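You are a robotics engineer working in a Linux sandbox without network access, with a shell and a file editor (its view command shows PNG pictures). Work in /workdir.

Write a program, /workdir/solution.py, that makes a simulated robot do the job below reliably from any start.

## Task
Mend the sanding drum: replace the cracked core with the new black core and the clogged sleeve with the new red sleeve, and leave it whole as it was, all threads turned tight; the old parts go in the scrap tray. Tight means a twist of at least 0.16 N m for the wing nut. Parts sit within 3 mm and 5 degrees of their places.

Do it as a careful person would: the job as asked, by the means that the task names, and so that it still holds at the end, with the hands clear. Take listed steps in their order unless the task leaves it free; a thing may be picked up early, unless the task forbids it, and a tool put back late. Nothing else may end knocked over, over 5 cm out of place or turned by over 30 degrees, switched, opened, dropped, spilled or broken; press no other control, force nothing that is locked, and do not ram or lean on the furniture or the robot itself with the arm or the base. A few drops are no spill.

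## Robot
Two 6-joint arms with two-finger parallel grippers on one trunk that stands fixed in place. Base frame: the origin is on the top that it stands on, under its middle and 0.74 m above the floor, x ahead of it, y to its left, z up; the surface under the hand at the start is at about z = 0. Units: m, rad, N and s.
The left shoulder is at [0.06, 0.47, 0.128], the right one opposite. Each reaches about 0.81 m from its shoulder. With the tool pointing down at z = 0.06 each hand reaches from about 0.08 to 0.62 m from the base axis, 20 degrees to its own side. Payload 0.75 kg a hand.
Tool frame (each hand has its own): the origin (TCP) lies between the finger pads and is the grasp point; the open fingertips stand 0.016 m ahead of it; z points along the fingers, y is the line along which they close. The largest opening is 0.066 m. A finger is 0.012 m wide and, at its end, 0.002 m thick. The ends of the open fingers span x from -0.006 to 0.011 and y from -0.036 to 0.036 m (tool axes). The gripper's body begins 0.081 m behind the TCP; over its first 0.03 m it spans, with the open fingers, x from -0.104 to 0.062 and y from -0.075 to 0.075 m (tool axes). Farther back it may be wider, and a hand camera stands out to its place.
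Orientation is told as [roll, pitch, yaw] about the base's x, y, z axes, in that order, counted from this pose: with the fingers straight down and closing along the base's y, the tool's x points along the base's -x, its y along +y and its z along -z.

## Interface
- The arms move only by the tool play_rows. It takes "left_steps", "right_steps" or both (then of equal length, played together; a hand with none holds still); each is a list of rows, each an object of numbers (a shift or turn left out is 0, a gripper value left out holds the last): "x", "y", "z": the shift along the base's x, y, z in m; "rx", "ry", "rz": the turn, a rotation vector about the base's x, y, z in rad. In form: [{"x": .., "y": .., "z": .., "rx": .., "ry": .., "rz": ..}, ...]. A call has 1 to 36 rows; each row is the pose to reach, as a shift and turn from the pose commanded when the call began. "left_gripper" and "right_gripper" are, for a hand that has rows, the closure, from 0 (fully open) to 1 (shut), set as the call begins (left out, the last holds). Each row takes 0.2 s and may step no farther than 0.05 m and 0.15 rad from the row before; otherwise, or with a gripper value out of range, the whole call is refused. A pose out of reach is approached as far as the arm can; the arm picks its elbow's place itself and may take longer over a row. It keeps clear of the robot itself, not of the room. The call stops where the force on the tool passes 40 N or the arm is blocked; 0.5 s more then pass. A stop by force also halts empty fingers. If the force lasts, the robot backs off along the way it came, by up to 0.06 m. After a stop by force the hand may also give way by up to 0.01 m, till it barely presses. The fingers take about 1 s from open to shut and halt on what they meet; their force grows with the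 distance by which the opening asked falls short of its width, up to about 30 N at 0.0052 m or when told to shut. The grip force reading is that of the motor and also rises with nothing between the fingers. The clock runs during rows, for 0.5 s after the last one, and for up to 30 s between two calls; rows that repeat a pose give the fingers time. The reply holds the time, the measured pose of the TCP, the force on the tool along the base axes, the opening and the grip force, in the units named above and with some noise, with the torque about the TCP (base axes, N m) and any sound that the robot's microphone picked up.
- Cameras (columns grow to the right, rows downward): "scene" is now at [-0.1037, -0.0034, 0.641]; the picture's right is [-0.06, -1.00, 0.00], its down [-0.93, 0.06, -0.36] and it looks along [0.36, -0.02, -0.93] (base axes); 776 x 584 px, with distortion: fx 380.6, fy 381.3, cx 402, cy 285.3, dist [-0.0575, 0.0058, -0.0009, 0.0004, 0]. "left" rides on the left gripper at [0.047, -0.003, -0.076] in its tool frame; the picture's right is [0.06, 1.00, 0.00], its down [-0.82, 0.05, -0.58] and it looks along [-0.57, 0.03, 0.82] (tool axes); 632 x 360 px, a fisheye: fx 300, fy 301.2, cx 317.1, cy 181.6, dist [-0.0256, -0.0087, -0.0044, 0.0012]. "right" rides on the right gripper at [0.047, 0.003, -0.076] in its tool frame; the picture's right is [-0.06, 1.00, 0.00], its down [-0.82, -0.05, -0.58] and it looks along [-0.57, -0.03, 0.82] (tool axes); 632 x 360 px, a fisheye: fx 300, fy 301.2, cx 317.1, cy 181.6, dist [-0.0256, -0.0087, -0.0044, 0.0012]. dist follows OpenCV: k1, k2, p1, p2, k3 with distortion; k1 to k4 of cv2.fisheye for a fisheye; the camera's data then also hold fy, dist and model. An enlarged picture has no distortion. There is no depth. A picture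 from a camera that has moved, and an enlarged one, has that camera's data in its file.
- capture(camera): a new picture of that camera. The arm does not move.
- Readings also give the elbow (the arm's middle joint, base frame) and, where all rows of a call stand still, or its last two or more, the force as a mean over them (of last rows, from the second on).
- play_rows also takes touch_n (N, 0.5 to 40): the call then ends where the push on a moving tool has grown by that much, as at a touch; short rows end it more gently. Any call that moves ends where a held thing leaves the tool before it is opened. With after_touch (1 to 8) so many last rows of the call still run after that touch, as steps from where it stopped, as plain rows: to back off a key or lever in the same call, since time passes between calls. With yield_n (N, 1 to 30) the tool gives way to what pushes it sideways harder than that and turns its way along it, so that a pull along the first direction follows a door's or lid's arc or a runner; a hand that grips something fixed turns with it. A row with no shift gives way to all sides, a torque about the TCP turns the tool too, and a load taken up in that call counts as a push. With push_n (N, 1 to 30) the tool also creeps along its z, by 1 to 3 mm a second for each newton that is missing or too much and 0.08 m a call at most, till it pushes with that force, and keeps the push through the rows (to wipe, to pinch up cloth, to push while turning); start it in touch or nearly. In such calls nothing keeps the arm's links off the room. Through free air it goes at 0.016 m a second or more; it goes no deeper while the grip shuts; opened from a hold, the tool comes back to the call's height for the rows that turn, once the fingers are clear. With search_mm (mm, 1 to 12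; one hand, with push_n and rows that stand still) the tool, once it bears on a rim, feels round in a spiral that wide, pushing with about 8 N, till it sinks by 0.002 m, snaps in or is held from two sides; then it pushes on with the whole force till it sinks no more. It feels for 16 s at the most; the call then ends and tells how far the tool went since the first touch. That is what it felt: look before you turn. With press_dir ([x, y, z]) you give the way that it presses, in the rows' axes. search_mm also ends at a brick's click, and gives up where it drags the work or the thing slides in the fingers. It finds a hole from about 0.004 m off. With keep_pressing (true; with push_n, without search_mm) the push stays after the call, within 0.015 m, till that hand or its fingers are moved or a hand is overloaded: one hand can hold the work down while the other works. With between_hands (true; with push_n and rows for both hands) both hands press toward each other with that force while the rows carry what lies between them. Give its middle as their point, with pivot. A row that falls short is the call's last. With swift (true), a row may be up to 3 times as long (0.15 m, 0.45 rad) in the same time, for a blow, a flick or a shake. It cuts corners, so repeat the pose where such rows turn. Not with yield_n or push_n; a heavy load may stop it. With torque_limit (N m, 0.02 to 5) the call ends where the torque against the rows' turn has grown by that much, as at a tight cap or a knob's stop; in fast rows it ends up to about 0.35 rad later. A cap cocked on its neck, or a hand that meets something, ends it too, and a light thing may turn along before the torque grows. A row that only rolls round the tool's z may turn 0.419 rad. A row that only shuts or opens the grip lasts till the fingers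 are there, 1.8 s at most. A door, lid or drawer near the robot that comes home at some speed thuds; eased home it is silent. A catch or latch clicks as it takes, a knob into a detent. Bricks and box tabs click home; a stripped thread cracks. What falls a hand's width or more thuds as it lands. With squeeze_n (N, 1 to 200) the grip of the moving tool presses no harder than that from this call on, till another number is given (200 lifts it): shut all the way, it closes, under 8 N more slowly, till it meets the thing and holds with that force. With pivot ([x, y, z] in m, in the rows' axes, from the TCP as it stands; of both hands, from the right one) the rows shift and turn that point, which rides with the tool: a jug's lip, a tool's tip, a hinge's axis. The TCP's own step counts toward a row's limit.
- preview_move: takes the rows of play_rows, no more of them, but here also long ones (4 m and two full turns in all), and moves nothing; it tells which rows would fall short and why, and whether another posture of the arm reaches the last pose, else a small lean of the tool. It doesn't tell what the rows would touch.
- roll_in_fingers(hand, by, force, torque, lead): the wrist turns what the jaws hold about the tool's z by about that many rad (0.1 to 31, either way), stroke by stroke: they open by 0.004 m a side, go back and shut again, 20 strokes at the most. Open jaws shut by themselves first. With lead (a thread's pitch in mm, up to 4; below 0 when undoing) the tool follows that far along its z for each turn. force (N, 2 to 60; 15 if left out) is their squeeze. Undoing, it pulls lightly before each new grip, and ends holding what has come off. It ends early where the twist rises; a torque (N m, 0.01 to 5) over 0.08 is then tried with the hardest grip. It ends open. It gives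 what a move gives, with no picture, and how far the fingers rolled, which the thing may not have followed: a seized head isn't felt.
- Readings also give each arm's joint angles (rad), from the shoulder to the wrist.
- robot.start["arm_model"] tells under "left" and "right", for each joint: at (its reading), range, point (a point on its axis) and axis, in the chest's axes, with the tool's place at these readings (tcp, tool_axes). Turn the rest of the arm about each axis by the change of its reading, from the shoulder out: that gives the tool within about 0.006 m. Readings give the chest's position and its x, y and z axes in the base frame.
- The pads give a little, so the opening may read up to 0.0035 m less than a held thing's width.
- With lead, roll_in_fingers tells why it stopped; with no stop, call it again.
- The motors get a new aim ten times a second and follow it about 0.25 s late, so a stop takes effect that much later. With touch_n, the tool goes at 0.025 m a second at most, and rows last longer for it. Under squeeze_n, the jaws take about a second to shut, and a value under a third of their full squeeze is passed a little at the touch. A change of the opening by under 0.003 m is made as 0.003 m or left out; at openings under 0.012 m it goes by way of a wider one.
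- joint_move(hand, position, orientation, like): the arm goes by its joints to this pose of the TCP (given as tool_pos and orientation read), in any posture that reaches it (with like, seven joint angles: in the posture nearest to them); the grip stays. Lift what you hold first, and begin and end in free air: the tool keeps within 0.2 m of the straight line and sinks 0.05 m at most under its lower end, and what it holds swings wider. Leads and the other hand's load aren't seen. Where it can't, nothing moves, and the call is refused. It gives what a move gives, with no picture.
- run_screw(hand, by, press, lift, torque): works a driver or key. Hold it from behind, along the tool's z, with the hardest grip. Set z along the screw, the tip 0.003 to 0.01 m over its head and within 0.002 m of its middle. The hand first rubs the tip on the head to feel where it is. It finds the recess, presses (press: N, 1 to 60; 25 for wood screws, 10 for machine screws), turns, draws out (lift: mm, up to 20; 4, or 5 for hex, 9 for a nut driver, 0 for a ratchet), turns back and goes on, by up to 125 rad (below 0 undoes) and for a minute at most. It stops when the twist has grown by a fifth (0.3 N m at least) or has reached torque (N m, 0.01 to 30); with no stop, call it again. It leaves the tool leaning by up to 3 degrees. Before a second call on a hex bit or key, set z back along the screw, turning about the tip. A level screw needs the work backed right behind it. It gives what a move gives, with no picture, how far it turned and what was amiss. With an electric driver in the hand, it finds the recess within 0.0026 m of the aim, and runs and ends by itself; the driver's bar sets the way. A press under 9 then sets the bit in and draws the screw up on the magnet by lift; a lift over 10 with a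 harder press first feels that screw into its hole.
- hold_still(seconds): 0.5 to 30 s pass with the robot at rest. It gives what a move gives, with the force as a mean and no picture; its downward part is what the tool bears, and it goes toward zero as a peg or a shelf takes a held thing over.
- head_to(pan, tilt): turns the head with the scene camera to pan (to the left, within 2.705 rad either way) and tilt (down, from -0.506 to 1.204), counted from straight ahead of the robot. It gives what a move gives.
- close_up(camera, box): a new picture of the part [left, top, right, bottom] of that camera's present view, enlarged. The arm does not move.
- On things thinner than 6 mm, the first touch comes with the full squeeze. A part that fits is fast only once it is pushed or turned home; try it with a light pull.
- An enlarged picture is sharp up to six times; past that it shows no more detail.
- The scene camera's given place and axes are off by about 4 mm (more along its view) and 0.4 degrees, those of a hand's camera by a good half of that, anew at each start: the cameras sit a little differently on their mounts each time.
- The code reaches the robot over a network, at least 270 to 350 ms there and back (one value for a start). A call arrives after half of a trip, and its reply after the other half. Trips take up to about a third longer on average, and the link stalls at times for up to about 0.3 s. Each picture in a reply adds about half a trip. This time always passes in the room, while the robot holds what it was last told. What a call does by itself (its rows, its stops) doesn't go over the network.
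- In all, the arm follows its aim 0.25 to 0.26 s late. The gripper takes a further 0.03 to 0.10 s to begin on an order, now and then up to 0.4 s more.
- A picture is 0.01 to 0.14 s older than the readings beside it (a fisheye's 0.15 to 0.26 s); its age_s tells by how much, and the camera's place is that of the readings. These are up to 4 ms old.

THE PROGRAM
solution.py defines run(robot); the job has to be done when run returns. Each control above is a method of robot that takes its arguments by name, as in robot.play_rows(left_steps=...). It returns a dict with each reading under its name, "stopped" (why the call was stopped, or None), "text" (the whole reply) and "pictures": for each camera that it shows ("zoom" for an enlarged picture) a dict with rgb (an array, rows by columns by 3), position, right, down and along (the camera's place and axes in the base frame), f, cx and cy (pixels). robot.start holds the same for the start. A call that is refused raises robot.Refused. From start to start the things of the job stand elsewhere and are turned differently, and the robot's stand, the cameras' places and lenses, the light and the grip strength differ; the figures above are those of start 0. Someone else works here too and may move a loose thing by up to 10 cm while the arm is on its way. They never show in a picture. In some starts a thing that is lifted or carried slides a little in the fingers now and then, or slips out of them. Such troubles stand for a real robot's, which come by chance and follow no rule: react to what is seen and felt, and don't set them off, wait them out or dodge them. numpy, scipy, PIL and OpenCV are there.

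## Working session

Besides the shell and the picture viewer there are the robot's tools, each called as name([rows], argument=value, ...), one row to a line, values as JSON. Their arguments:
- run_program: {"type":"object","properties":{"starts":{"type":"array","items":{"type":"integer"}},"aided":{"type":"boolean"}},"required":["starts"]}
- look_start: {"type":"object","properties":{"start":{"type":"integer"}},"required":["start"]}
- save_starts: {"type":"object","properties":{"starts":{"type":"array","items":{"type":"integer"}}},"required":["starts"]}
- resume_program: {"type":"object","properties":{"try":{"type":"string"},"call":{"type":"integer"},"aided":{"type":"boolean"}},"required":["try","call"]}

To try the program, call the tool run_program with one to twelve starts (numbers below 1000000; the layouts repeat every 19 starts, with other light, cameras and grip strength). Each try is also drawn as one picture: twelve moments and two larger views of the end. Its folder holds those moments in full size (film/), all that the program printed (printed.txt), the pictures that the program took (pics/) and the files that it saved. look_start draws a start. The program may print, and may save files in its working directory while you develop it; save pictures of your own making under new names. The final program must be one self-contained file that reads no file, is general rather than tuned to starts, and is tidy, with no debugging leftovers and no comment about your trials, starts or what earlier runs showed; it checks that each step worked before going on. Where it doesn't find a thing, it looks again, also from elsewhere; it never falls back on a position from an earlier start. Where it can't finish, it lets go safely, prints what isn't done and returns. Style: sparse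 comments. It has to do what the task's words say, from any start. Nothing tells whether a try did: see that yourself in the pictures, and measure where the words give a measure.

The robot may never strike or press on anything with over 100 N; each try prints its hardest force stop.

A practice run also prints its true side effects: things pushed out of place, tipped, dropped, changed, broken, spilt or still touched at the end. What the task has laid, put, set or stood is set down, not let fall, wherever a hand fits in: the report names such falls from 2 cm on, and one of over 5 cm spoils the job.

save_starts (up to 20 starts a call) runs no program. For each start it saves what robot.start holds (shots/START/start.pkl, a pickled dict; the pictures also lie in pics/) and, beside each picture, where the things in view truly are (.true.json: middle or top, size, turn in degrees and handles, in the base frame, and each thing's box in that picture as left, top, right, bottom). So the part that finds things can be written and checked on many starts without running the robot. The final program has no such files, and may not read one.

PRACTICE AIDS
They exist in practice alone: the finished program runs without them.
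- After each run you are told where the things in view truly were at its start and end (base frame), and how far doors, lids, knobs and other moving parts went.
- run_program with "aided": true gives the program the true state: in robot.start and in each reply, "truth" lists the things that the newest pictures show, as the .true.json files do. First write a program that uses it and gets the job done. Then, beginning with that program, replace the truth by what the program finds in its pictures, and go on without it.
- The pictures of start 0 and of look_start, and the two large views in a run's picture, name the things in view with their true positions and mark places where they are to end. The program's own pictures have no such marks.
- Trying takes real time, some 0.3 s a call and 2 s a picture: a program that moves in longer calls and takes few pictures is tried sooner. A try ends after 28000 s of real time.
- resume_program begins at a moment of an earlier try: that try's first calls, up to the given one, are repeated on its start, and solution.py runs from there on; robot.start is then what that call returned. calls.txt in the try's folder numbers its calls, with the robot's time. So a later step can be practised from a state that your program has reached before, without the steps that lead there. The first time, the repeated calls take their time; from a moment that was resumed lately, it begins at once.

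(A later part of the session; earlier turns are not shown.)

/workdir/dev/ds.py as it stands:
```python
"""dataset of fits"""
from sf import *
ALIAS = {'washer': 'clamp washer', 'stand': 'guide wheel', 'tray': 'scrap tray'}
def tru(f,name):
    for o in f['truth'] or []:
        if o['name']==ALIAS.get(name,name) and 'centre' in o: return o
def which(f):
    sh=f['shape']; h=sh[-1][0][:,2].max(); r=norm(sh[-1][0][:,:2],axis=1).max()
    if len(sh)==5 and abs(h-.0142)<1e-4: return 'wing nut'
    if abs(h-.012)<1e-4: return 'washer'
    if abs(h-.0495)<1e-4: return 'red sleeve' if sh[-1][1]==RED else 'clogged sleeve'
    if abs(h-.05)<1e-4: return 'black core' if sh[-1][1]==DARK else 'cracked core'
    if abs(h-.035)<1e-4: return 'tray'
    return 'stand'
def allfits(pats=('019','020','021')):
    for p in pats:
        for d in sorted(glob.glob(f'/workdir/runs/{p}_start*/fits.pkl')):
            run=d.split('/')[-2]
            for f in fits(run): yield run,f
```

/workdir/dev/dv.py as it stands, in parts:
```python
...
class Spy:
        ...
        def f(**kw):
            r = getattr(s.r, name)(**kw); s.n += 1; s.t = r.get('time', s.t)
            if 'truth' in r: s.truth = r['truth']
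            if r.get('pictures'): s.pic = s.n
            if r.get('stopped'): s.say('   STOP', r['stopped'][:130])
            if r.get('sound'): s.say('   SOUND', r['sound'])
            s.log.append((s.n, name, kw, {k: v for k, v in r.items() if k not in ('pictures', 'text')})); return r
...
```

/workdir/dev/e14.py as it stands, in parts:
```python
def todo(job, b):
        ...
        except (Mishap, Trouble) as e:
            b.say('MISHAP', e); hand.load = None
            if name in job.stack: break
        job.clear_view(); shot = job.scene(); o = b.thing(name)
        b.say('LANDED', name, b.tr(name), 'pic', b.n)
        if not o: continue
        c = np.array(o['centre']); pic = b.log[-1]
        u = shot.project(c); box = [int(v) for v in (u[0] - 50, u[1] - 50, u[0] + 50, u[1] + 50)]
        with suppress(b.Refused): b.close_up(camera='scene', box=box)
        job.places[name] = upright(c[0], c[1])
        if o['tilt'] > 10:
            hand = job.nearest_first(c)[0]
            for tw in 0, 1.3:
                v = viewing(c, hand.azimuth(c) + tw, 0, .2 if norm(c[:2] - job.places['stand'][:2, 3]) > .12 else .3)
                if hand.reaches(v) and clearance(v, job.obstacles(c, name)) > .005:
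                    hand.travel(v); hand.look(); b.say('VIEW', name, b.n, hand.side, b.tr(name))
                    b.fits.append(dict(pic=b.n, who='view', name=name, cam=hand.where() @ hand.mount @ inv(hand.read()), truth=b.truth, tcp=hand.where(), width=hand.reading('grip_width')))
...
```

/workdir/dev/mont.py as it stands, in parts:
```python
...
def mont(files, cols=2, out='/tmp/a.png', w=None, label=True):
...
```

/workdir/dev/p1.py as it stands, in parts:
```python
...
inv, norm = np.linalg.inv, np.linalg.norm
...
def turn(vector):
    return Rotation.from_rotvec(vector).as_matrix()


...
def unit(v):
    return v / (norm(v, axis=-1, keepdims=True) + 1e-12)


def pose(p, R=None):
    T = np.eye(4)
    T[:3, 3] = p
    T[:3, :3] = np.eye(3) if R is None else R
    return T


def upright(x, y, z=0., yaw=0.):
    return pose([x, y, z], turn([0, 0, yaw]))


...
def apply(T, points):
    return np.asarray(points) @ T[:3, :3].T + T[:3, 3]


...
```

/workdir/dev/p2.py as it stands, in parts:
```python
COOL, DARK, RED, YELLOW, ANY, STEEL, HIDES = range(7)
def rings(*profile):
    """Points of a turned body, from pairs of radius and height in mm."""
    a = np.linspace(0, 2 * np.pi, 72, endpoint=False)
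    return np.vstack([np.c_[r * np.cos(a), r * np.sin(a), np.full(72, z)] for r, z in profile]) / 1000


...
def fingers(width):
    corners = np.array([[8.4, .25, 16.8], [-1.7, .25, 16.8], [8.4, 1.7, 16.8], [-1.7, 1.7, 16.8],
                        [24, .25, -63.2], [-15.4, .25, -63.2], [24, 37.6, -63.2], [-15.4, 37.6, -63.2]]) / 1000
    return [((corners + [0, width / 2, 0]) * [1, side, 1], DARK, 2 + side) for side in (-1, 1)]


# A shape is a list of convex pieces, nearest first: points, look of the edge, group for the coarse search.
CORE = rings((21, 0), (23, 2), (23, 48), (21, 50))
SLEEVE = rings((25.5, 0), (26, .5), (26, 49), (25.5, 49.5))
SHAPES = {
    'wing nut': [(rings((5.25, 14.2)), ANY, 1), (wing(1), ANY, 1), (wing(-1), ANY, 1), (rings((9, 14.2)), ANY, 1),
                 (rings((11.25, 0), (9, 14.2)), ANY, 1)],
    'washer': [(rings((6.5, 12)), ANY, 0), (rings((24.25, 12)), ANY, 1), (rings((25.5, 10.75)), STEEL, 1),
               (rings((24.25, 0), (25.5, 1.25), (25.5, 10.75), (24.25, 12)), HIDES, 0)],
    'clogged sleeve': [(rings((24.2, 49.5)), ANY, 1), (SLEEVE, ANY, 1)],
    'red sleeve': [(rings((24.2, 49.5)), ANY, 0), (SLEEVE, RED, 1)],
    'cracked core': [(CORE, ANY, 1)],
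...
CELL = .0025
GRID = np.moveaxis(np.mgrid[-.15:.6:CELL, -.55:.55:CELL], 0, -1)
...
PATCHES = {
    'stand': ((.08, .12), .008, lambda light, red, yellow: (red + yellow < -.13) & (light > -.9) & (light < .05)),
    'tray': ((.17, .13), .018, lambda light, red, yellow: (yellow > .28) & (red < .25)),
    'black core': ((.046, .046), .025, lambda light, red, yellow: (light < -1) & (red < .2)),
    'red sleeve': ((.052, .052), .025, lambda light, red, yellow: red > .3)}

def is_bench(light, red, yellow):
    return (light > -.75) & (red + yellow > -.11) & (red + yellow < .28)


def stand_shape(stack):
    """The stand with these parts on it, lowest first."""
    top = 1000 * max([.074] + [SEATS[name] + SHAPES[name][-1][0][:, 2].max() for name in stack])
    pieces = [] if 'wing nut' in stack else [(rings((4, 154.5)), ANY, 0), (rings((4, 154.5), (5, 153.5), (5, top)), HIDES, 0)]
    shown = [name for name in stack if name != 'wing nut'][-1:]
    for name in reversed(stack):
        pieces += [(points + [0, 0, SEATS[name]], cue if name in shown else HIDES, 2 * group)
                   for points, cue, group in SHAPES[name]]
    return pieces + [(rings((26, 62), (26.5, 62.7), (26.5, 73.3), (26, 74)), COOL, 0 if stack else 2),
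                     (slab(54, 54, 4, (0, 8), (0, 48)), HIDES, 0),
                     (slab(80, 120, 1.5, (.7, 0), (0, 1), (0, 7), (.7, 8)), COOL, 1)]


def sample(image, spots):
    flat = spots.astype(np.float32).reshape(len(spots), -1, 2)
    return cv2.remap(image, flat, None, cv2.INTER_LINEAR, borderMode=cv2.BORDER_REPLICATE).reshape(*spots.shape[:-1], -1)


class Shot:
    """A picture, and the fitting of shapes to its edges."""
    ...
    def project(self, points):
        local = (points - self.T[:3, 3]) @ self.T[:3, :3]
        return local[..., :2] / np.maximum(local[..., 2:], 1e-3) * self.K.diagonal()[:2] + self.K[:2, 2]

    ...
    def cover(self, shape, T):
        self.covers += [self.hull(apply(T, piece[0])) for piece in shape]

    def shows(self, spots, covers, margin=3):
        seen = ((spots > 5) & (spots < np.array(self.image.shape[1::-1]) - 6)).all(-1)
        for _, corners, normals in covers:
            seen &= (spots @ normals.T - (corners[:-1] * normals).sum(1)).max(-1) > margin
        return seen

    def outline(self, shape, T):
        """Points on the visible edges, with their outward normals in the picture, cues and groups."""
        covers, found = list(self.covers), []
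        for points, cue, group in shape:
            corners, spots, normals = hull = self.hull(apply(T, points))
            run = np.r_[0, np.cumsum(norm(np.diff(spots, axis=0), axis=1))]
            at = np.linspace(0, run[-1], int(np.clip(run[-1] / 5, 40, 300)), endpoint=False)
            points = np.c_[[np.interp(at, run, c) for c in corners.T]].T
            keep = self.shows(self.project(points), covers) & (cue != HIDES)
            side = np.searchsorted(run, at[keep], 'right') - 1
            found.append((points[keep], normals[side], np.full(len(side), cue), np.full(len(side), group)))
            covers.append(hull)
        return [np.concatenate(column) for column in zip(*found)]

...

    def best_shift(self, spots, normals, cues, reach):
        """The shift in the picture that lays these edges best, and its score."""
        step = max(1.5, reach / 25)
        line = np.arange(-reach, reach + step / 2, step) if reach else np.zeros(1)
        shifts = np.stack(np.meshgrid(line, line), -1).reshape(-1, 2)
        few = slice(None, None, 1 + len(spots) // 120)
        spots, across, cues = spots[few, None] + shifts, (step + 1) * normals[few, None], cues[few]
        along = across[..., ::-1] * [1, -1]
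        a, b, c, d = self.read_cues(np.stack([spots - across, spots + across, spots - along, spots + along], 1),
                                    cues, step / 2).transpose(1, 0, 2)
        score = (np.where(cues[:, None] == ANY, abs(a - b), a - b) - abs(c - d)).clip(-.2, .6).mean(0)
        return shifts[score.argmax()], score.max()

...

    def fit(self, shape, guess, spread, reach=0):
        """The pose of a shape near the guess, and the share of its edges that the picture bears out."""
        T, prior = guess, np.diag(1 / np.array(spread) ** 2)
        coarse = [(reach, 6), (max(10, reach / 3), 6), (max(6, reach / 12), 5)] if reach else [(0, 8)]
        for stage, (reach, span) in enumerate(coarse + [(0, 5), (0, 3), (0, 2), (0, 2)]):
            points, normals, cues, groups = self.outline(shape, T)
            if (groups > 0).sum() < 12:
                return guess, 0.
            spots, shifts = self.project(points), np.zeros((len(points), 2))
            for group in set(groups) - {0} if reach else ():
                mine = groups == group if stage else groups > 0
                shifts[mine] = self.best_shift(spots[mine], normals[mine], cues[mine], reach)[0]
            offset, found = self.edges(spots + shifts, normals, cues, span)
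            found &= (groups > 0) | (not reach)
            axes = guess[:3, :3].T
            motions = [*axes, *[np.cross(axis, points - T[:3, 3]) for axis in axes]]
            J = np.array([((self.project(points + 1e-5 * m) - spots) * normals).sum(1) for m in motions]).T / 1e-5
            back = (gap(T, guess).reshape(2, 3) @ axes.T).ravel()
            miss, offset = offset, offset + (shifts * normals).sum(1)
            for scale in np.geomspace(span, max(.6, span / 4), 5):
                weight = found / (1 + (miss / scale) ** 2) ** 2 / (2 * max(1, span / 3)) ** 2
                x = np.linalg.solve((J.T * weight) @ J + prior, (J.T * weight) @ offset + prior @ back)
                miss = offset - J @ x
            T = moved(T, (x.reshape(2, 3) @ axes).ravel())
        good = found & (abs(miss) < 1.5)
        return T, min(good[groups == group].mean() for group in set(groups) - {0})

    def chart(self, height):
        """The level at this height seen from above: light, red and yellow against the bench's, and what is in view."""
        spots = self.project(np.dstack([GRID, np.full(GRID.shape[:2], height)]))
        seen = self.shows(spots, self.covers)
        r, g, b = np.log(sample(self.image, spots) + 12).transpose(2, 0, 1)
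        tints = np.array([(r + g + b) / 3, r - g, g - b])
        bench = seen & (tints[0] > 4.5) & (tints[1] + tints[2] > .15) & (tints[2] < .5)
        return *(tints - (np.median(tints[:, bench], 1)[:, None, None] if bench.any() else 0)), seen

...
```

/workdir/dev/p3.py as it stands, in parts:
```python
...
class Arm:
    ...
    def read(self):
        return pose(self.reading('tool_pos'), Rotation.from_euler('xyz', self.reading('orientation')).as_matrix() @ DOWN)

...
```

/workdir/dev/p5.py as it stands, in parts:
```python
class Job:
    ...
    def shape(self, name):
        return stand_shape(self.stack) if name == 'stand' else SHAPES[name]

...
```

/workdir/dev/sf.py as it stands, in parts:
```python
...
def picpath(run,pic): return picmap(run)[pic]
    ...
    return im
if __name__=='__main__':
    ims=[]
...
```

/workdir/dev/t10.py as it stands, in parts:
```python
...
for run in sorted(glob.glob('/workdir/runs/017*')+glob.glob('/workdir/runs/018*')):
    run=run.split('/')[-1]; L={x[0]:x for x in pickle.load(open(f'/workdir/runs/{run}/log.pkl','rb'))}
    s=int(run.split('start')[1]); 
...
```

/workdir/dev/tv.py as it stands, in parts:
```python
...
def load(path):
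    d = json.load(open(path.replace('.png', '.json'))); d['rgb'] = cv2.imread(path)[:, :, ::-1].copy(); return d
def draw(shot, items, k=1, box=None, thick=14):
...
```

```bash
cd /workdir/dev; python3 - <<'EOF'
s=open('p2.py').read()
s=s.replace('''def is_bench(light, red, yellow):''','''# How a part may come to rest: lean of its axis, and roll about it.
LYING = [(0, 0), (np.pi / 2, 0)]
RESTS = {'wing nut': [(0, 0), (1.745, .24), (1.745, -.24), (np.pi, 0), (.6, 0), (.6, np.pi / 2)], 'washer': [(0, 0), (.3, 0)],
         'clogged sleeve': LYING, 'red sleeve': LYING, 'cracked core': LYING, 'black core': LYING}


def body(name, T):
    return apply(T, np.vstack([piece[0] for piece in SHAPES[name]]))


def foot(name, T):
    """The point under a part's middle, level with its lowest point."""
    points = body(name, T)
    return np.r_[points[:, :2].mean(0), points[:, 2].min()]


def slant(T):
    return np.arccos(np.clip(T[2, 2], -1, 1))


def is_bench(light, red, yellow):''')
s=s.replace('''def sample(image, spots):''','''def patches(size, mask, other, seen):
    """Places where the mask fills a patch of this size with little else around it, best first."""
    yaws = np.arange(0, np.pi, np.pi / 18) if size[0] != size[1] else [0.]
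    half = int((norm(size) / 2 + .03) / CELL)
    cells = np.moveaxis(np.mgrid[-half:half + 1, -half:half + 1], 0, -1) * CELL
    scores = []
    for yaw in yaws:
        out = (abs(cells @ turn([0, 0, yaw])[:2, :2]) - np.array(size) / 2).max(-1)
        inner, band = out < 0, (out > .012) & (out < .028)
        hits, area, clutter, around = [cv2.filter2D((m & seen).astype(np.float32), -1, k / k.sum(), borderType=0)
                                       for m, k in ((mask, inner), (seen, inner), (other, band), (seen, band))]
        scores.append(hits / (area + .1) * (1 - 1.6 * clutter / (around + .05)))
    score, which = np.max(scores, 0), np.argmax(scores, 0)
    for _ in range(8):
        at = np.unravel_index(score.argmax(), score.shape)
        if score[at] > .08:
            yield upright(*GRID[at], 0, yaws[which[at]])
        score[norm(GRID - GRID[at], axis=2) < max(.05, min(size))] = 0


def sample(image, spots):''')
s=s.replace('''    def fit(self, shape, guess, spread, reach=0):''','''    def fit(self, shape, guess, spread, reach=0, start=None):''')
s=s.replace('''        T, prior = guess, np.diag''','''        T, prior = guess if start is None else start, np.diag''')
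a=s.index('    def chart(self, height):')
s=s[:a]+'''    def match(self, shape, guess, spread, reach=0):
        """Fits again from nearer and farther, since an edge close by can mislead one fit."""
        T, share = self.fit(shape, guess, spread, reach)
        for depth, side in (.045, .0005), (-.045, -.0005), (.025, .001), (0, -.0015), (0, .0015), (-.025, 0):
            if .3 < share < .9:
                start = pose(depth * (T[:3, 3] - self.T[:3, 3]) + side * self.T[:3, 1]) @ T
                T, share = max((T, share), self.fit(shape, guess, spread, start=start), key=lambda f: f[1])
        return T, share

    def pixels(self, length, point):
        return length * self.K[0, 0] / norm(point - self.T[:3, 3])

    def likeliest(self, shape, guesses, spread, reach, count):
        """The best fit among the guesses whose edges promise most."""
        def promise(T):
            points, normals, cues, groups = self.outline(shape, T)
            main = groups > 0
            return self.best_shift(self.project(points[main]), normals[main], cues[main], reach)[1] if main.sum() > 25 else -1
        fits = [self.fit(shape, T, spread, reach) for T in sorted(guesses, key=promise)[-count:]]
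        return self.match(shape, max(fits, key=lambda f: f[1])[0], spread)

    def recognise(self, name, spot):
        """The pose of a loose part near this spot, however it lies."""
        guesses = []
        for tip, roll in RESTS[name]:
            R = turn([0, tip, 0]) @ turn([0, 0, roll])
            rest = pose(-foot(name, pose([0, 0, 0], R)), R)
            yaws = np.arange(0, 2 * np.pi, np.pi / 12) if tip or name == 'wing nut' else [0]
            guesses += [upright(*spot[:2], 0, yaw) @ rest for yaw in yaws]
        return self.likeliest(SHAPES[name], guesses, [.012, .012, .012, .1, .1, .1], self.pixels(.02, spot), 10)

    def chart(self, height):
        """The level at this height seen from above: light, red and yellow against the bench's, and what is in view."""
        spots = self.project(np.dstack([GRID, np.full(GRID.shape[:2], height)]))
        seen = self.shows(spots, self.covers)
        r, g, b = np.log(sample(self.image, spots) + 12).transpose(2, 0, 1)
        tints = np.array([(r + g + b) / 3, r - g, g - b])
        bench = seen & (tints[0] > 4.5) & (tints[1] + tints[2] > .15) & (tints[2] < .5)
        return tints - (np.median(tints[:, bench], 1)[:, None, None] if bench.any() else 0), seen

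    def find(self, name, shape):
        size, height, colour = PATCHES[name]
        tints, seen = self.chart(height)
        for guess in patches(size, colour(*tints), ~is_bench(*tints), seen):
            T, share = self.fit(shape, guess, [.01, .01, 1e-4, 1e-4, 1e-4, .1], .012 * self.K[0, 0] / self.T[2, 3])
            if share > (.5 if name == 'tray' else .7):
                return T
        return None

'''
open('p2.py','w').write(s)
EOF
cat > t13.py <<'EOF'
"""recognise dropped parts in scene close-ups"""
from ds import *
import re
from multiprocessing import Pool
def cases():
    for d in sorted(glob.glob('/workdir/runs/022_start*')):
        run=d.split('/')[-1]; L={x[0]:x for x in pickle.load(open(d+'/log.pkl','rb'))}
        for line in open(d+'/trace.txt'):
            m=re.search(r'LANDED (wing nut|washer|\w+ \w+) .*pic (\d+)',line)
            if m:
                n=int(m[2]); o=tru(dict(truth=L[n][3]['truth']),m[1])
                if o and n+1 in L and L[n+1][1]=='close_up': yield run,m[1],n,o,L[n][3]['truth']
def one(c):
    run,name,n,o,truth=c; cv2.setNumThreads(1)
    sh=Shot(load(picpath(run,n+1))); t0=time.time(); rng=np.random.default_rng(n)
    T,q=sh.recognise(name,np.array(o['centre'])+np.r_[rng.uniform(-.008,.008,2),0])
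    mid=apply(T,[0,0,o['size'][2]/2]); 
    im=draw(sh,[(SHAPES[name],T)],thick=30)[92:492,188:588]; cv2.putText(im,'%s %d %.2f'%(run[9:],n,q),(5,25),0,.8,(255,0,0),2)
    return '%s %s %d q%.2f err %s tilt %d/%d  %.0fs'%(run,name,n,q,((mid-o['centre'])*1000).round(),np.degrees(slant(T)),o['tilt'],time.time()-t0),im
if __name__=='__main__':
    C=[c for c in cases() if len(sys.argv)<2 or sys.argv[1] in c[1]]; C.sort(key=lambda c:c[1])
    R=Pool(8).map(one,C)
    for r in R: print(r[0])
    mont([r[1] for r in R],10,w=200)
EOF
nproc; OMP_NUM_THREADS=1 python3 t13.py
```

```text
2
022_start1 black core 169 q1.00 err [-3. -2.  8.] tilt 0/0  5s
022_start10 black core 185 q0.54 err [  7.  13. -21.] tilt 89/51  6s
022_start12 black core 174 q0.85 err [-8. -6. 21.] tilt 85/90  4s
022_start13 black core 181 q1.00 err [ 1.  6. -6.] tilt 90/90  4s
022_start15 black core 164 q1.00 err [ 1. -4. -0.] tilt 90/90  5s
022_start2 black core 171 q0.63 err [ 3.  1. -6.] tilt 0/0  6s
022_start3 black core 172 q0.98 err [ 9. 11. -2.] tilt 0/0  4s
022_start4 black core 175 q0.94 err [-6. -3.  3.] tilt 90/90  3s
022_start7 black core 166 q1.00 err [5. 1. 4.] tilt 0/0  5s
022_start8 black core 160 q0.95 err [1. 4. 3.] tilt 89/90  4s
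022_start1 clogged sleeve 122 q0.99 err [-3. -2.  9.] tilt 89/90  6s
022_start10 clogged sleeve 135 q0.95 err [-3.  4.  2.] tilt 88/90  5s
022_start12 clogged sleeve 132 q0.97 err [ 3. -1. -4.] tilt 89/90  5s
022_start13 clogged sleeve 127 q0.98 err [ 1.  6. -5.] tilt 89/90  6s
022_start15 clogged sleeve 124 q0.97 err [ 3. -4. -4.] tilt 0/0  6s
022_start2 clogged sleeve 124 q0.67 err [-3. -2.  5.] tilt 84/90  4s
022_start3 clogged sleeve 130 q0.98 err [ 8. 11. -5.] tilt 0/0  6s
022_start4 clogged sleeve 131 q1.00 err [-5. -3.  4.] tilt 89/90  4s
022_start7 clogged sleeve 129 q0.88 err [ 11.  -1. -10.] tilt 0/0  4s
022_start8 clogged sleeve 122 q0.94 err [ 8.  0. -9.] tilt 1/0  4s
022_start1 cracked core 148 q0.95 err [-4. -2. 10.] tilt 90/90  3s
022_start10 cracked core 160 q0.98 err [-4.  4.  4.] tilt 90/90  3s
022_start12 cracked core 149 q0.95 err [ 1. -1. -1.] tilt 90/90  3s
022_start13 cracked core 153 q0.97 err [-2.  8. -1.] tilt 90/90  3s
022_start15 cracked core 141 q0.64 err [ 14.  -9. -33.] tilt 91/58  4s
022_start2 cracked core 151 q0.90 err [ 1.  1. -5.] tilt 0/180  4s
022_start4 cracked core 154 q0.95 err [-8. -1.  9.] tilt 1/0  5s
022_start8 cracked core 138 q0.97 err [-1.  6.  6.] tilt 92/90  5s
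022_start1 red sleeve 189 q1.00 err [-1. -1.  6.] tilt 81/90  5s
022_start10 red sleeve 194 q0.65 err [-2.  6. -2.] tilt 0/0  6s
022_start12 red sleeve 198 q0.99 err [ 2. -1. -2.] tilt 88/90  5s
022_start13 red sleeve 201 q1.00 err [ 1.  6. -6.] tilt 0/0  5s
022_start15 red sleeve 188 q1.00 err [ 2. -3. -2.] tilt 89/90  4s
022_start2 red sleeve 189 q1.00 err [ 3.  1. -5.] tilt 88/90  5s
022_start3 red sleeve 190 q0.99 err [ 9. 13. -3.] tilt 89/90  4s
022_start4 red sleeve 199 q1.00 err [-5. -2.  2.] tilt 90/90  5s
022_start7 red sleeve 184 q1.00 err [8. 1. 1.] tilt 91/90  4s
022_start8 red sleeve 184 q0.92 err [4. 3. 1.] tilt 93/90  5s
022_start1 washer 104 q0.99 err [-4. -2. 11.] tilt 0/0  4s
022_start10 washer 113 q0.98 err [-6.  4.  5.] tilt 0/180  5s
022_start12 washer 110 q1.00 err [ 1. -1. -1.] tilt 0/180  4s
022_start13 washer 106 q0.99 err [ 1.  5. -4.] tilt 0/180  5s
022_start15 washer 106 q0.99 err [ 1. -4. -0.] tilt 0/0  4s
022_start2 washer 106 q0.99 err [ 2.  0. -3.] tilt 0/0  5s
022_start3 washer 109 q0.99 err [ 8. 11. -0.] tilt 0/0  5s
022_start4 washer 112 q0.99 err [-7. -4.  4.] tilt 0/0  4s
022_start7 washer 111 q0.98 err [ 3. -1.  8.] tilt 0/0  5s
022_start8 washer 106 q0.94 err [0. 5. 5.] tilt 0/0  4s
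022_start0 wing nut 86 q0.87 err [-4.  3.  6.] tilt 38/38  13s
022_start1 wing nut 88 q0.82 err [-6. -2. 14.] tilt 0/0  12s
022_start10 wing nut 89 q0.49 err [-5.  5.  2.] tilt 1/100  12s
022_start12 wing nut 88 q0.77 err [-3. -4.  4.] tilt 93/100  11s
022_start13 wing nut 86 q0.60 err [ -2.  11. -15.] tilt 100/180  12s
022_start15 wing nut 86 q0.45 err [8. 5. 6.] tilt 91/100  11s
022_start16 wing nut 86 q0.84 err [ 1. -2.  4.] tilt 0/0  12s
022_start2 wing nut 87 q0.84 err [ 0.  1. -1.] tilt 95/100  10s
022_start3 wing nut 87 q0.52 err [11. 13.  1.] tilt 97/100  13s
022_start4 wing nut 87 q0.54 err [-7. -1.  3.] tilt 37/100  9s
022_start7 wing nut 88 q0.82 err [ 6. -1.  3.] tilt 99/100  11s
022_start8 wing nut 86 q0.58 err [ 5. 14.  8.] tilt 37/97  10s
```

View /tmp/a.png

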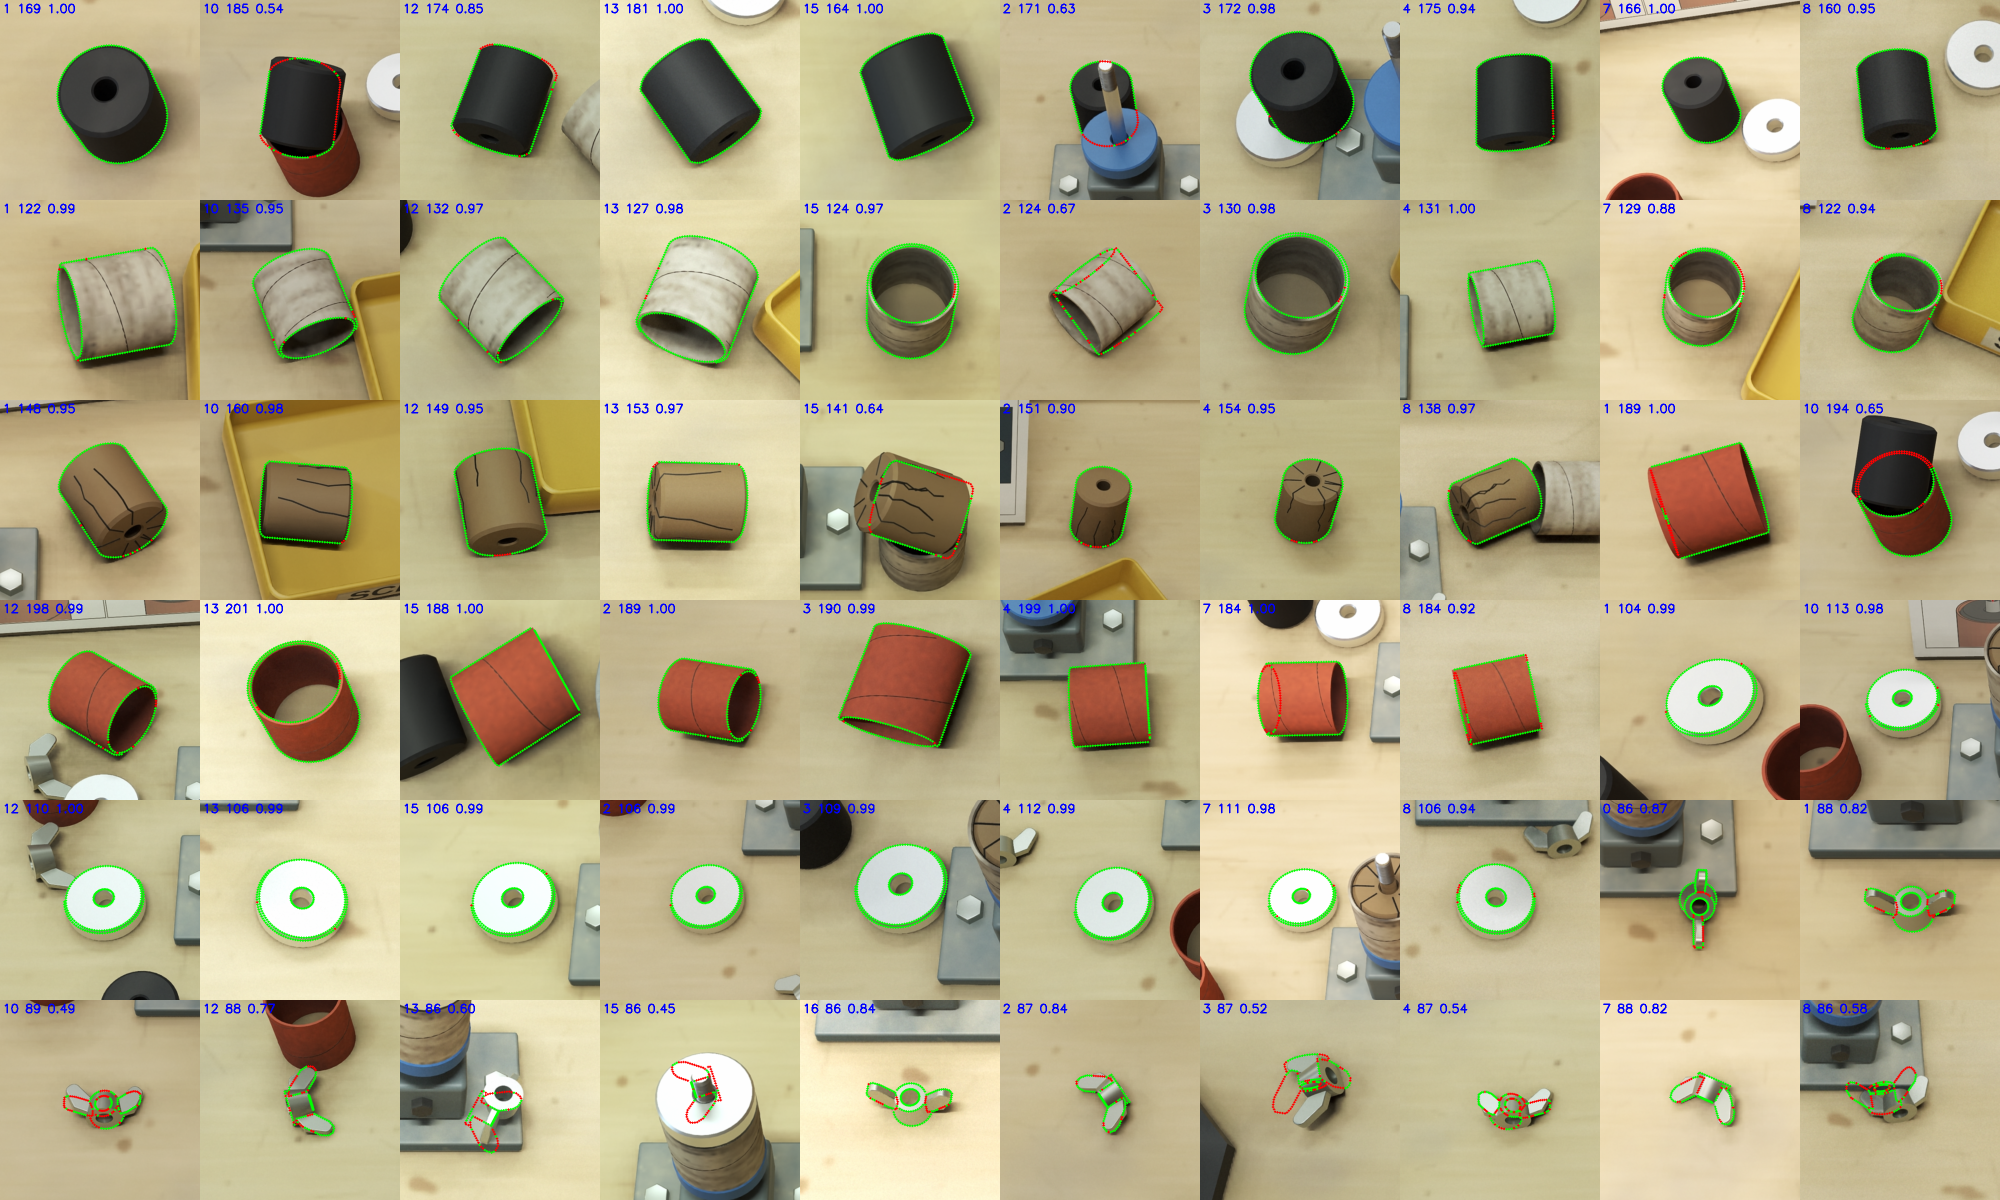

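```bash
cd /workdir/dev; python3 - <<'EOF'
s=open('p2.py').read()
s=s.replace('''                 (rings((11.25, 0), (9, 14.2)), ANY, 1)],''','''                 (rings((11.25, 0), (9, 14.2)), ANY, 1), (rings((11.25, 0)), ANY, 1), (rings((5.25, 0)), ANY, 1)],''')
s=s.replace('''    'clogged sleeve': [(rings((24.2, 49.5)), ANY, 1), (SLEEVE, ANY, 1)],
    'red sleeve': [(rings((24.2, 49.5)), ANY, 0), (SLEEVE, RED, 1)],''','''    'clogged sleeve': [(rings((24.2, 49.5)), ANY, 1), (SLEEVE, ANY, 1), (rings((24.2, 0)), ANY, 1)],
    'red sleeve': [(rings((24.2, 49.5)), ANY, 0), (SLEEVE, RED, 1), (rings((24.2, 0)), ANY, 0)],''')
s=s.replace('''SEATS[name] + SHAPES[name][-1][0][:, 2].max() for name in stack])''','''SEATS[name] + body(name, np.eye(4))[:, 2].max() for name in stack])''')
s=s.replace('''                   for points, cue, group in SHAPES[name]]''','''                   for points, cue, group in SHAPES[name] if points[:, 2].any()]''')
s=s.replace('''        covers, found = list(self.covers), []
        for points, cue, group in shape:
''','''        covers, found = list(self.covers), []
        above = unit(apply(inv(T), self.T[:3, 3]))[2]
        for points, cue, group in shape if above > .3 else shape[::-1]:
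            if not np.ptp(points[:, 2]) and (above if points[0, 2] else -above) < .15:
                continue
''')
s=s.replace('''    def best_shift(self, spots, normals, cues, reach):''','''    def best_shift(self, spots, normals, cues, reach, steps=25):''').replace('step = max(1.5, reach / 25)','step = max(1.5, reach / steps)')
s=s.replace('''cues[main], reach)[1] if main''','''cues[main], reach, 14)[1] if main''')
s=s.replace("nearest first: points","from the top down: points")
open('p2.py','w').write(s)
s=open('ds.py').read()
s=s.replace("h=sh[-1][0][:,2].max()","h=max(p[0][:,2].max() for p in sh)").replace("len(sh)==5 and abs(h-.0142)<1e-4","abs(h-.0233)<1e-3").replace("sh[-1][1]==RED","any(p[1]==RED for p in sh)")
open('ds.py','w').write(s)
EOF
cat > t14.py <<'EOF'
"""recognise dropped parts in hand views"""
from ds import *
from multiprocessing import Pool
def cases():
    for d in sorted(glob.glob('/workdir/runs/022_start*')):
        run=d.split('/')[-1]
        for f in fits(run):
            if f['who']=='view' and tru(f,f['name']) and sys.argv[1] in f['name']: yield run,f
def one(c):
    run,f=c; cv2.setNumThreads(1); name=f['name']; o=tru(f,name)
    sh=Shot(load(picpath(run,f['pic'])),f['cam']); sh.cover(fingers(f['width']),f['tcp']); t0=time.time(); rng=np.random.default_rng(f['pic'])
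    T,q=sh.recognise(name,np.array(o['centre'])+np.r_[rng.uniform(-.008,.008,2),0])
    mid=apply(T,[0,0,o['size'][2]/2]); c=sh.project(np.array(o['centre'])).astype(int)*3; R=int(sh.pixels(.033 if name=='wing nut' else .045,mid)*3)
    im=cv2.copyMakeBorder(draw(sh,[(SHAPES[name],T)],k=3,thick=36),900,900,900,900,0)[c[1]+900-R:c[1]+900+R,c[0]+900-R:c[0]+900+R]
    im=cv2.resize(im,(400,400),interpolation=cv2.INTER_AREA); cv2.putText(im,'%s %d %.2f'%(run[9:],f['pic'],q),(5,25),0,.8,(255,0,0),2)
    return '%s %s %d q%.2f err %s tilt %d/%d roll %.2f foot %.1f  %.0fs'%(run,name,f['pic'],q,((mid-o['centre'])*1000).round(),np.degrees(slant(T)),o['tilt'],np.arcsin(T[2,1]),foot(name,T)[2]*1000,time.time()-t0),im
if __name__=='__main__':
    R=Pool(2).map(one,list(cases()))
    for r in R: print(r[0])
    mont([r[1] for r in R],int(sys.argv[2]),w=int(sys.argv[3]))
EOF
OMP_NUM_THREADS=1 python3 t13.py nut;  OMP_NUM_THREADS=1 python3 t14.py nut 5 380
```

```text
022_start0 wing nut 86 q0.87 err [-4.  3.  6.] tilt 38/38  10s
022_start1 wing nut 88 q0.82 err [-6. -2. 14.] tilt 0/0  11s
022_start10 wing nut 89 q0.92 err [-5.  4.  3.] tilt 101/100  10s
022_start12 wing nut 88 q0.80 err [-0. -2.  1.] tilt 97/100  9s
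022_start13 wing nut 86 q0.91 err [-4.  6.  4.] tilt 178/180  9s
022_start15 wing nut 86 q0.48 err [ 7. -4.  3.] tilt 1/100  10s
022_start16 wing nut 86 q0.84 err [ 1. -2.  4.] tilt 0/0  10s
022_start2 wing nut 87 q0.65 err [ 3. -2.  5.] tilt 32/100  10s
022_start3 wing nut 87 q0.85 err [ 7. 10.  4.] tilt 100/100  4s
022_start4 wing nut 87 q0.89 err [-6. -2.  2.] tilt 100/100  4s
022_start7 wing nut 88 q0.83 err [ 5. -1.  6.] tilt 99/100  4s
022_start8 wing nut 86 q0.91 err [1. 4. 4.] tilt 97/97  4s
022_start0 wing nut 89 q0.83 err [-3. -1.  0.] tilt 38/38 roll 0.66 foot 1.0  2s
022_start0 wing nut 91 q0.83 err [-3. -3. -1.] tilt 37/38 roll 0.66 foot 0.1  2s
022_start10 wing nut 92 q0.83 err [ 3.  1. -1.] tilt 100/100 roll 0.24 foot -1.8  2s
022_start10 wing nut 95 q0.80 err [ 4.  1. -1.] tilt 100/100 roll 0.23 foot -1.5  3s
022_start12 wing nut 91 q0.87 err [-2.  1.  1.] tilt 100/100 roll 0.25 foot -0.2  2s
022_start12 wing nut 94 q0.84 err [-1.  1. -3.] tilt 97/100 roll 0.26 foot -3.8  2s
022_start13 wing nut 89 q0.96 err [ 0. -2.  4.] tilt 179/180 roll 0.00 foot 14.6  2s
022_start13 wing nut 91 q0.95 err [ 3. -3.  5.] tilt 177/180 roll -0.02 foot 15.3  2s
022_start15 wing nut 89 q0.82 err [-0. -4.  0.] tilt 99/100 roll 0.24 foot -0.2  2s
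022_start15 wing nut 91 q0.49 err [ 1. -1.  3.] tilt 36/100 roll 0.63 foot -4.8  2s
022_start2 wing nut 90 q0.83 err [ 3.  2. -2.] tilt 99/100 roll 0.20 foot -2.6  2s
022_start3 wing nut 90 q0.74 err [ 2.  3. -3.] tilt 99/100 roll 0.31 foot -4.7  2s
022_start3 wing nut 93 q0.68 err [  6.   4. -12.] tilt 99/100 roll 0.20 foot -12.4  2s
022_start4 wing nut 90 q0.86 err [-2. -4.  1.] tilt 100/100 roll 0.25 foot 0.4  2s
022_start4 wing nut 93 q0.86 err [-1. -3. -1.] tilt 100/100 roll 0.24 foot -1.1  2s
022_start7 wing nut 91 q0.76 err [ 2.  1. -6.] tilt 98/100 roll 0.25 foot -6.5  2s
022_start7 wing nut 94 q0.74 err [ 5.  2. -9.] tilt 99/100 roll -0.29 foot -10.2  2s
022_start8 wing nut 89 q0.89 err [ 1. -0. -2.] tilt 96/97 roll -0.28 foot -1.6  2s
022_start8 wing nut 91 q0.81 err [-1.  0. -2.] tilt 100/97 roll -0.25 foot -2.2  2s
```

View /tmp/a.png

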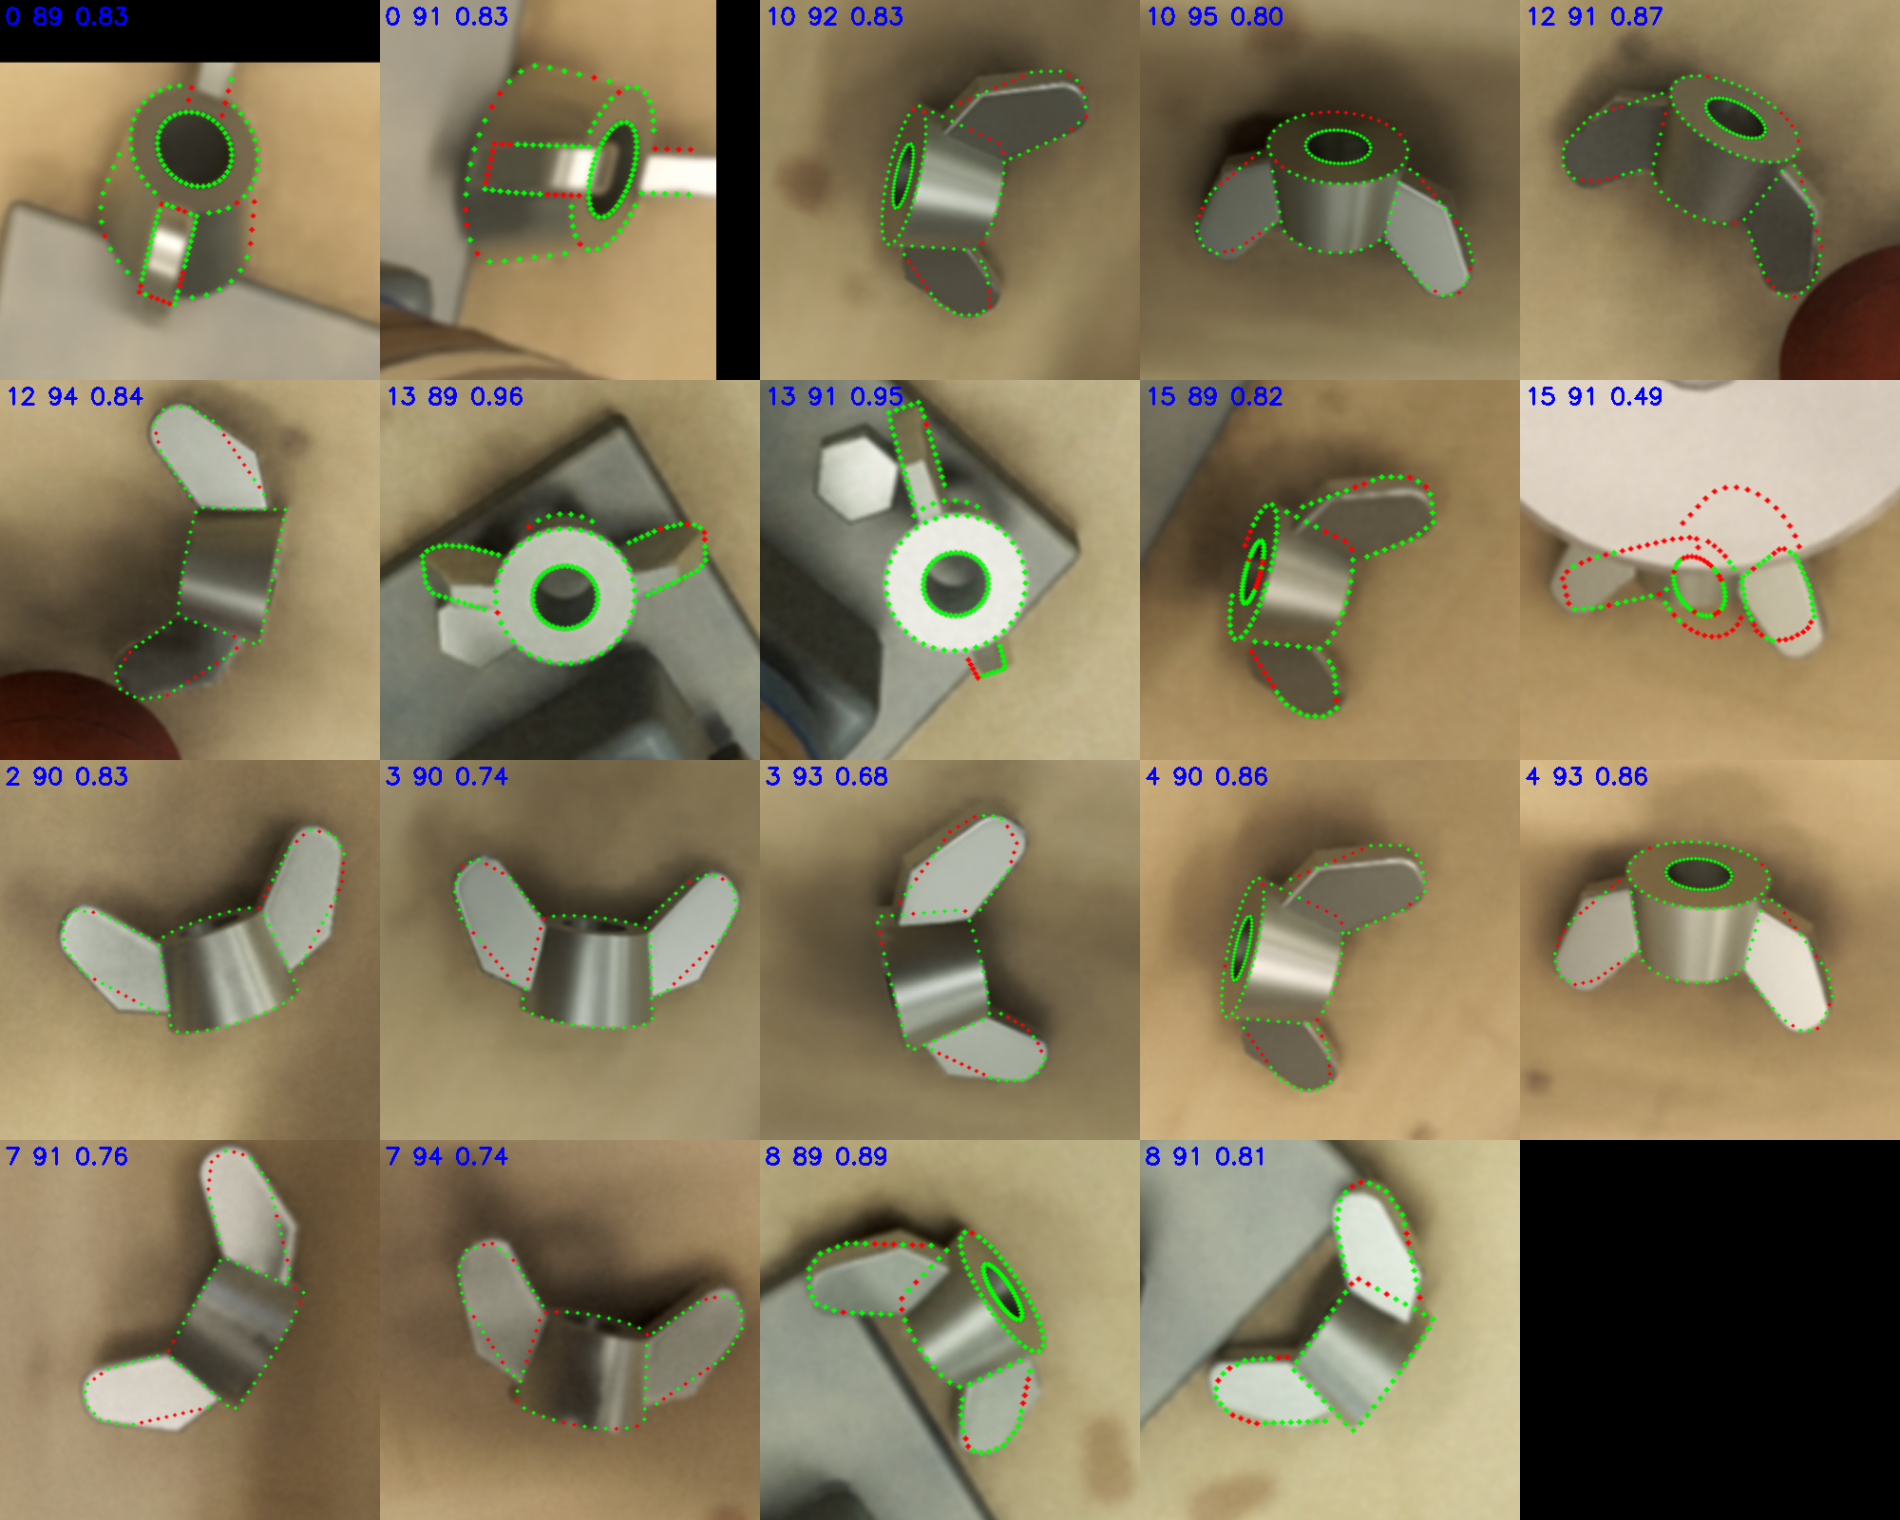

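```bash
cd /workdir/dev; python3 - <<'EOF'
from ds import *
ims=[]
for run,pic in (('022_start3',90),('022_start4',93),('022_start2',90),('022_start10',95)):
    f=[f for f in fits(run) if f['pic']==pic][0]; o=tru(f,'wing nut')
    sh=Shot(load(picpath(run,pic)),f['cam']); T,q=sh.recognise('wing nut',np.array(o['centre']))
    ray=unit(T[:3,3]-sh.T[:3,3]); G=pose(ray*(-foot('wing nut',T)[2]/ray[2]))@T
    hub=[p for p in SHAPES['wing nut'] if abs(p[0][:,1]).max()<.012]
    T,q=sh.fit(hub,G,[.001,.001,.001,.01,.01,.01]); print(q,foot('wing nut',T))
    r,z=np.meshgrid(np.arange(-27,27,1/17),np.arange(26,-2,-1/17))
    im=sample(sh.image,sh.project(apply(T,np.dstack([np.full(r.shape,-2.5),r,z])/1000)))[:,:,::-1].clip(0,255).astype(np.uint8).copy()
    for k in range(-25,26,5): cv2.line(im,((k+27)*17,0),((k+27)*17,2000),(0,255,0),1)
    for k in range(0,26,5): cv2.line(im,(0,(26-k)*17),(2000,(26-k)*17),(0,255,0),1)
    ims.append(im)
mont(ims,2)
EOF
```

```text
0.8095238095238095 [ 0.1401  0.3306 -0.0002]
0.9528301886792453 [ 0.1567  0.257  -0.0001]
0.813953488372093 [ 0.1491  0.0966 -0.0001]
0.875 [ 0.1919  0.1146 -0.0001]
```

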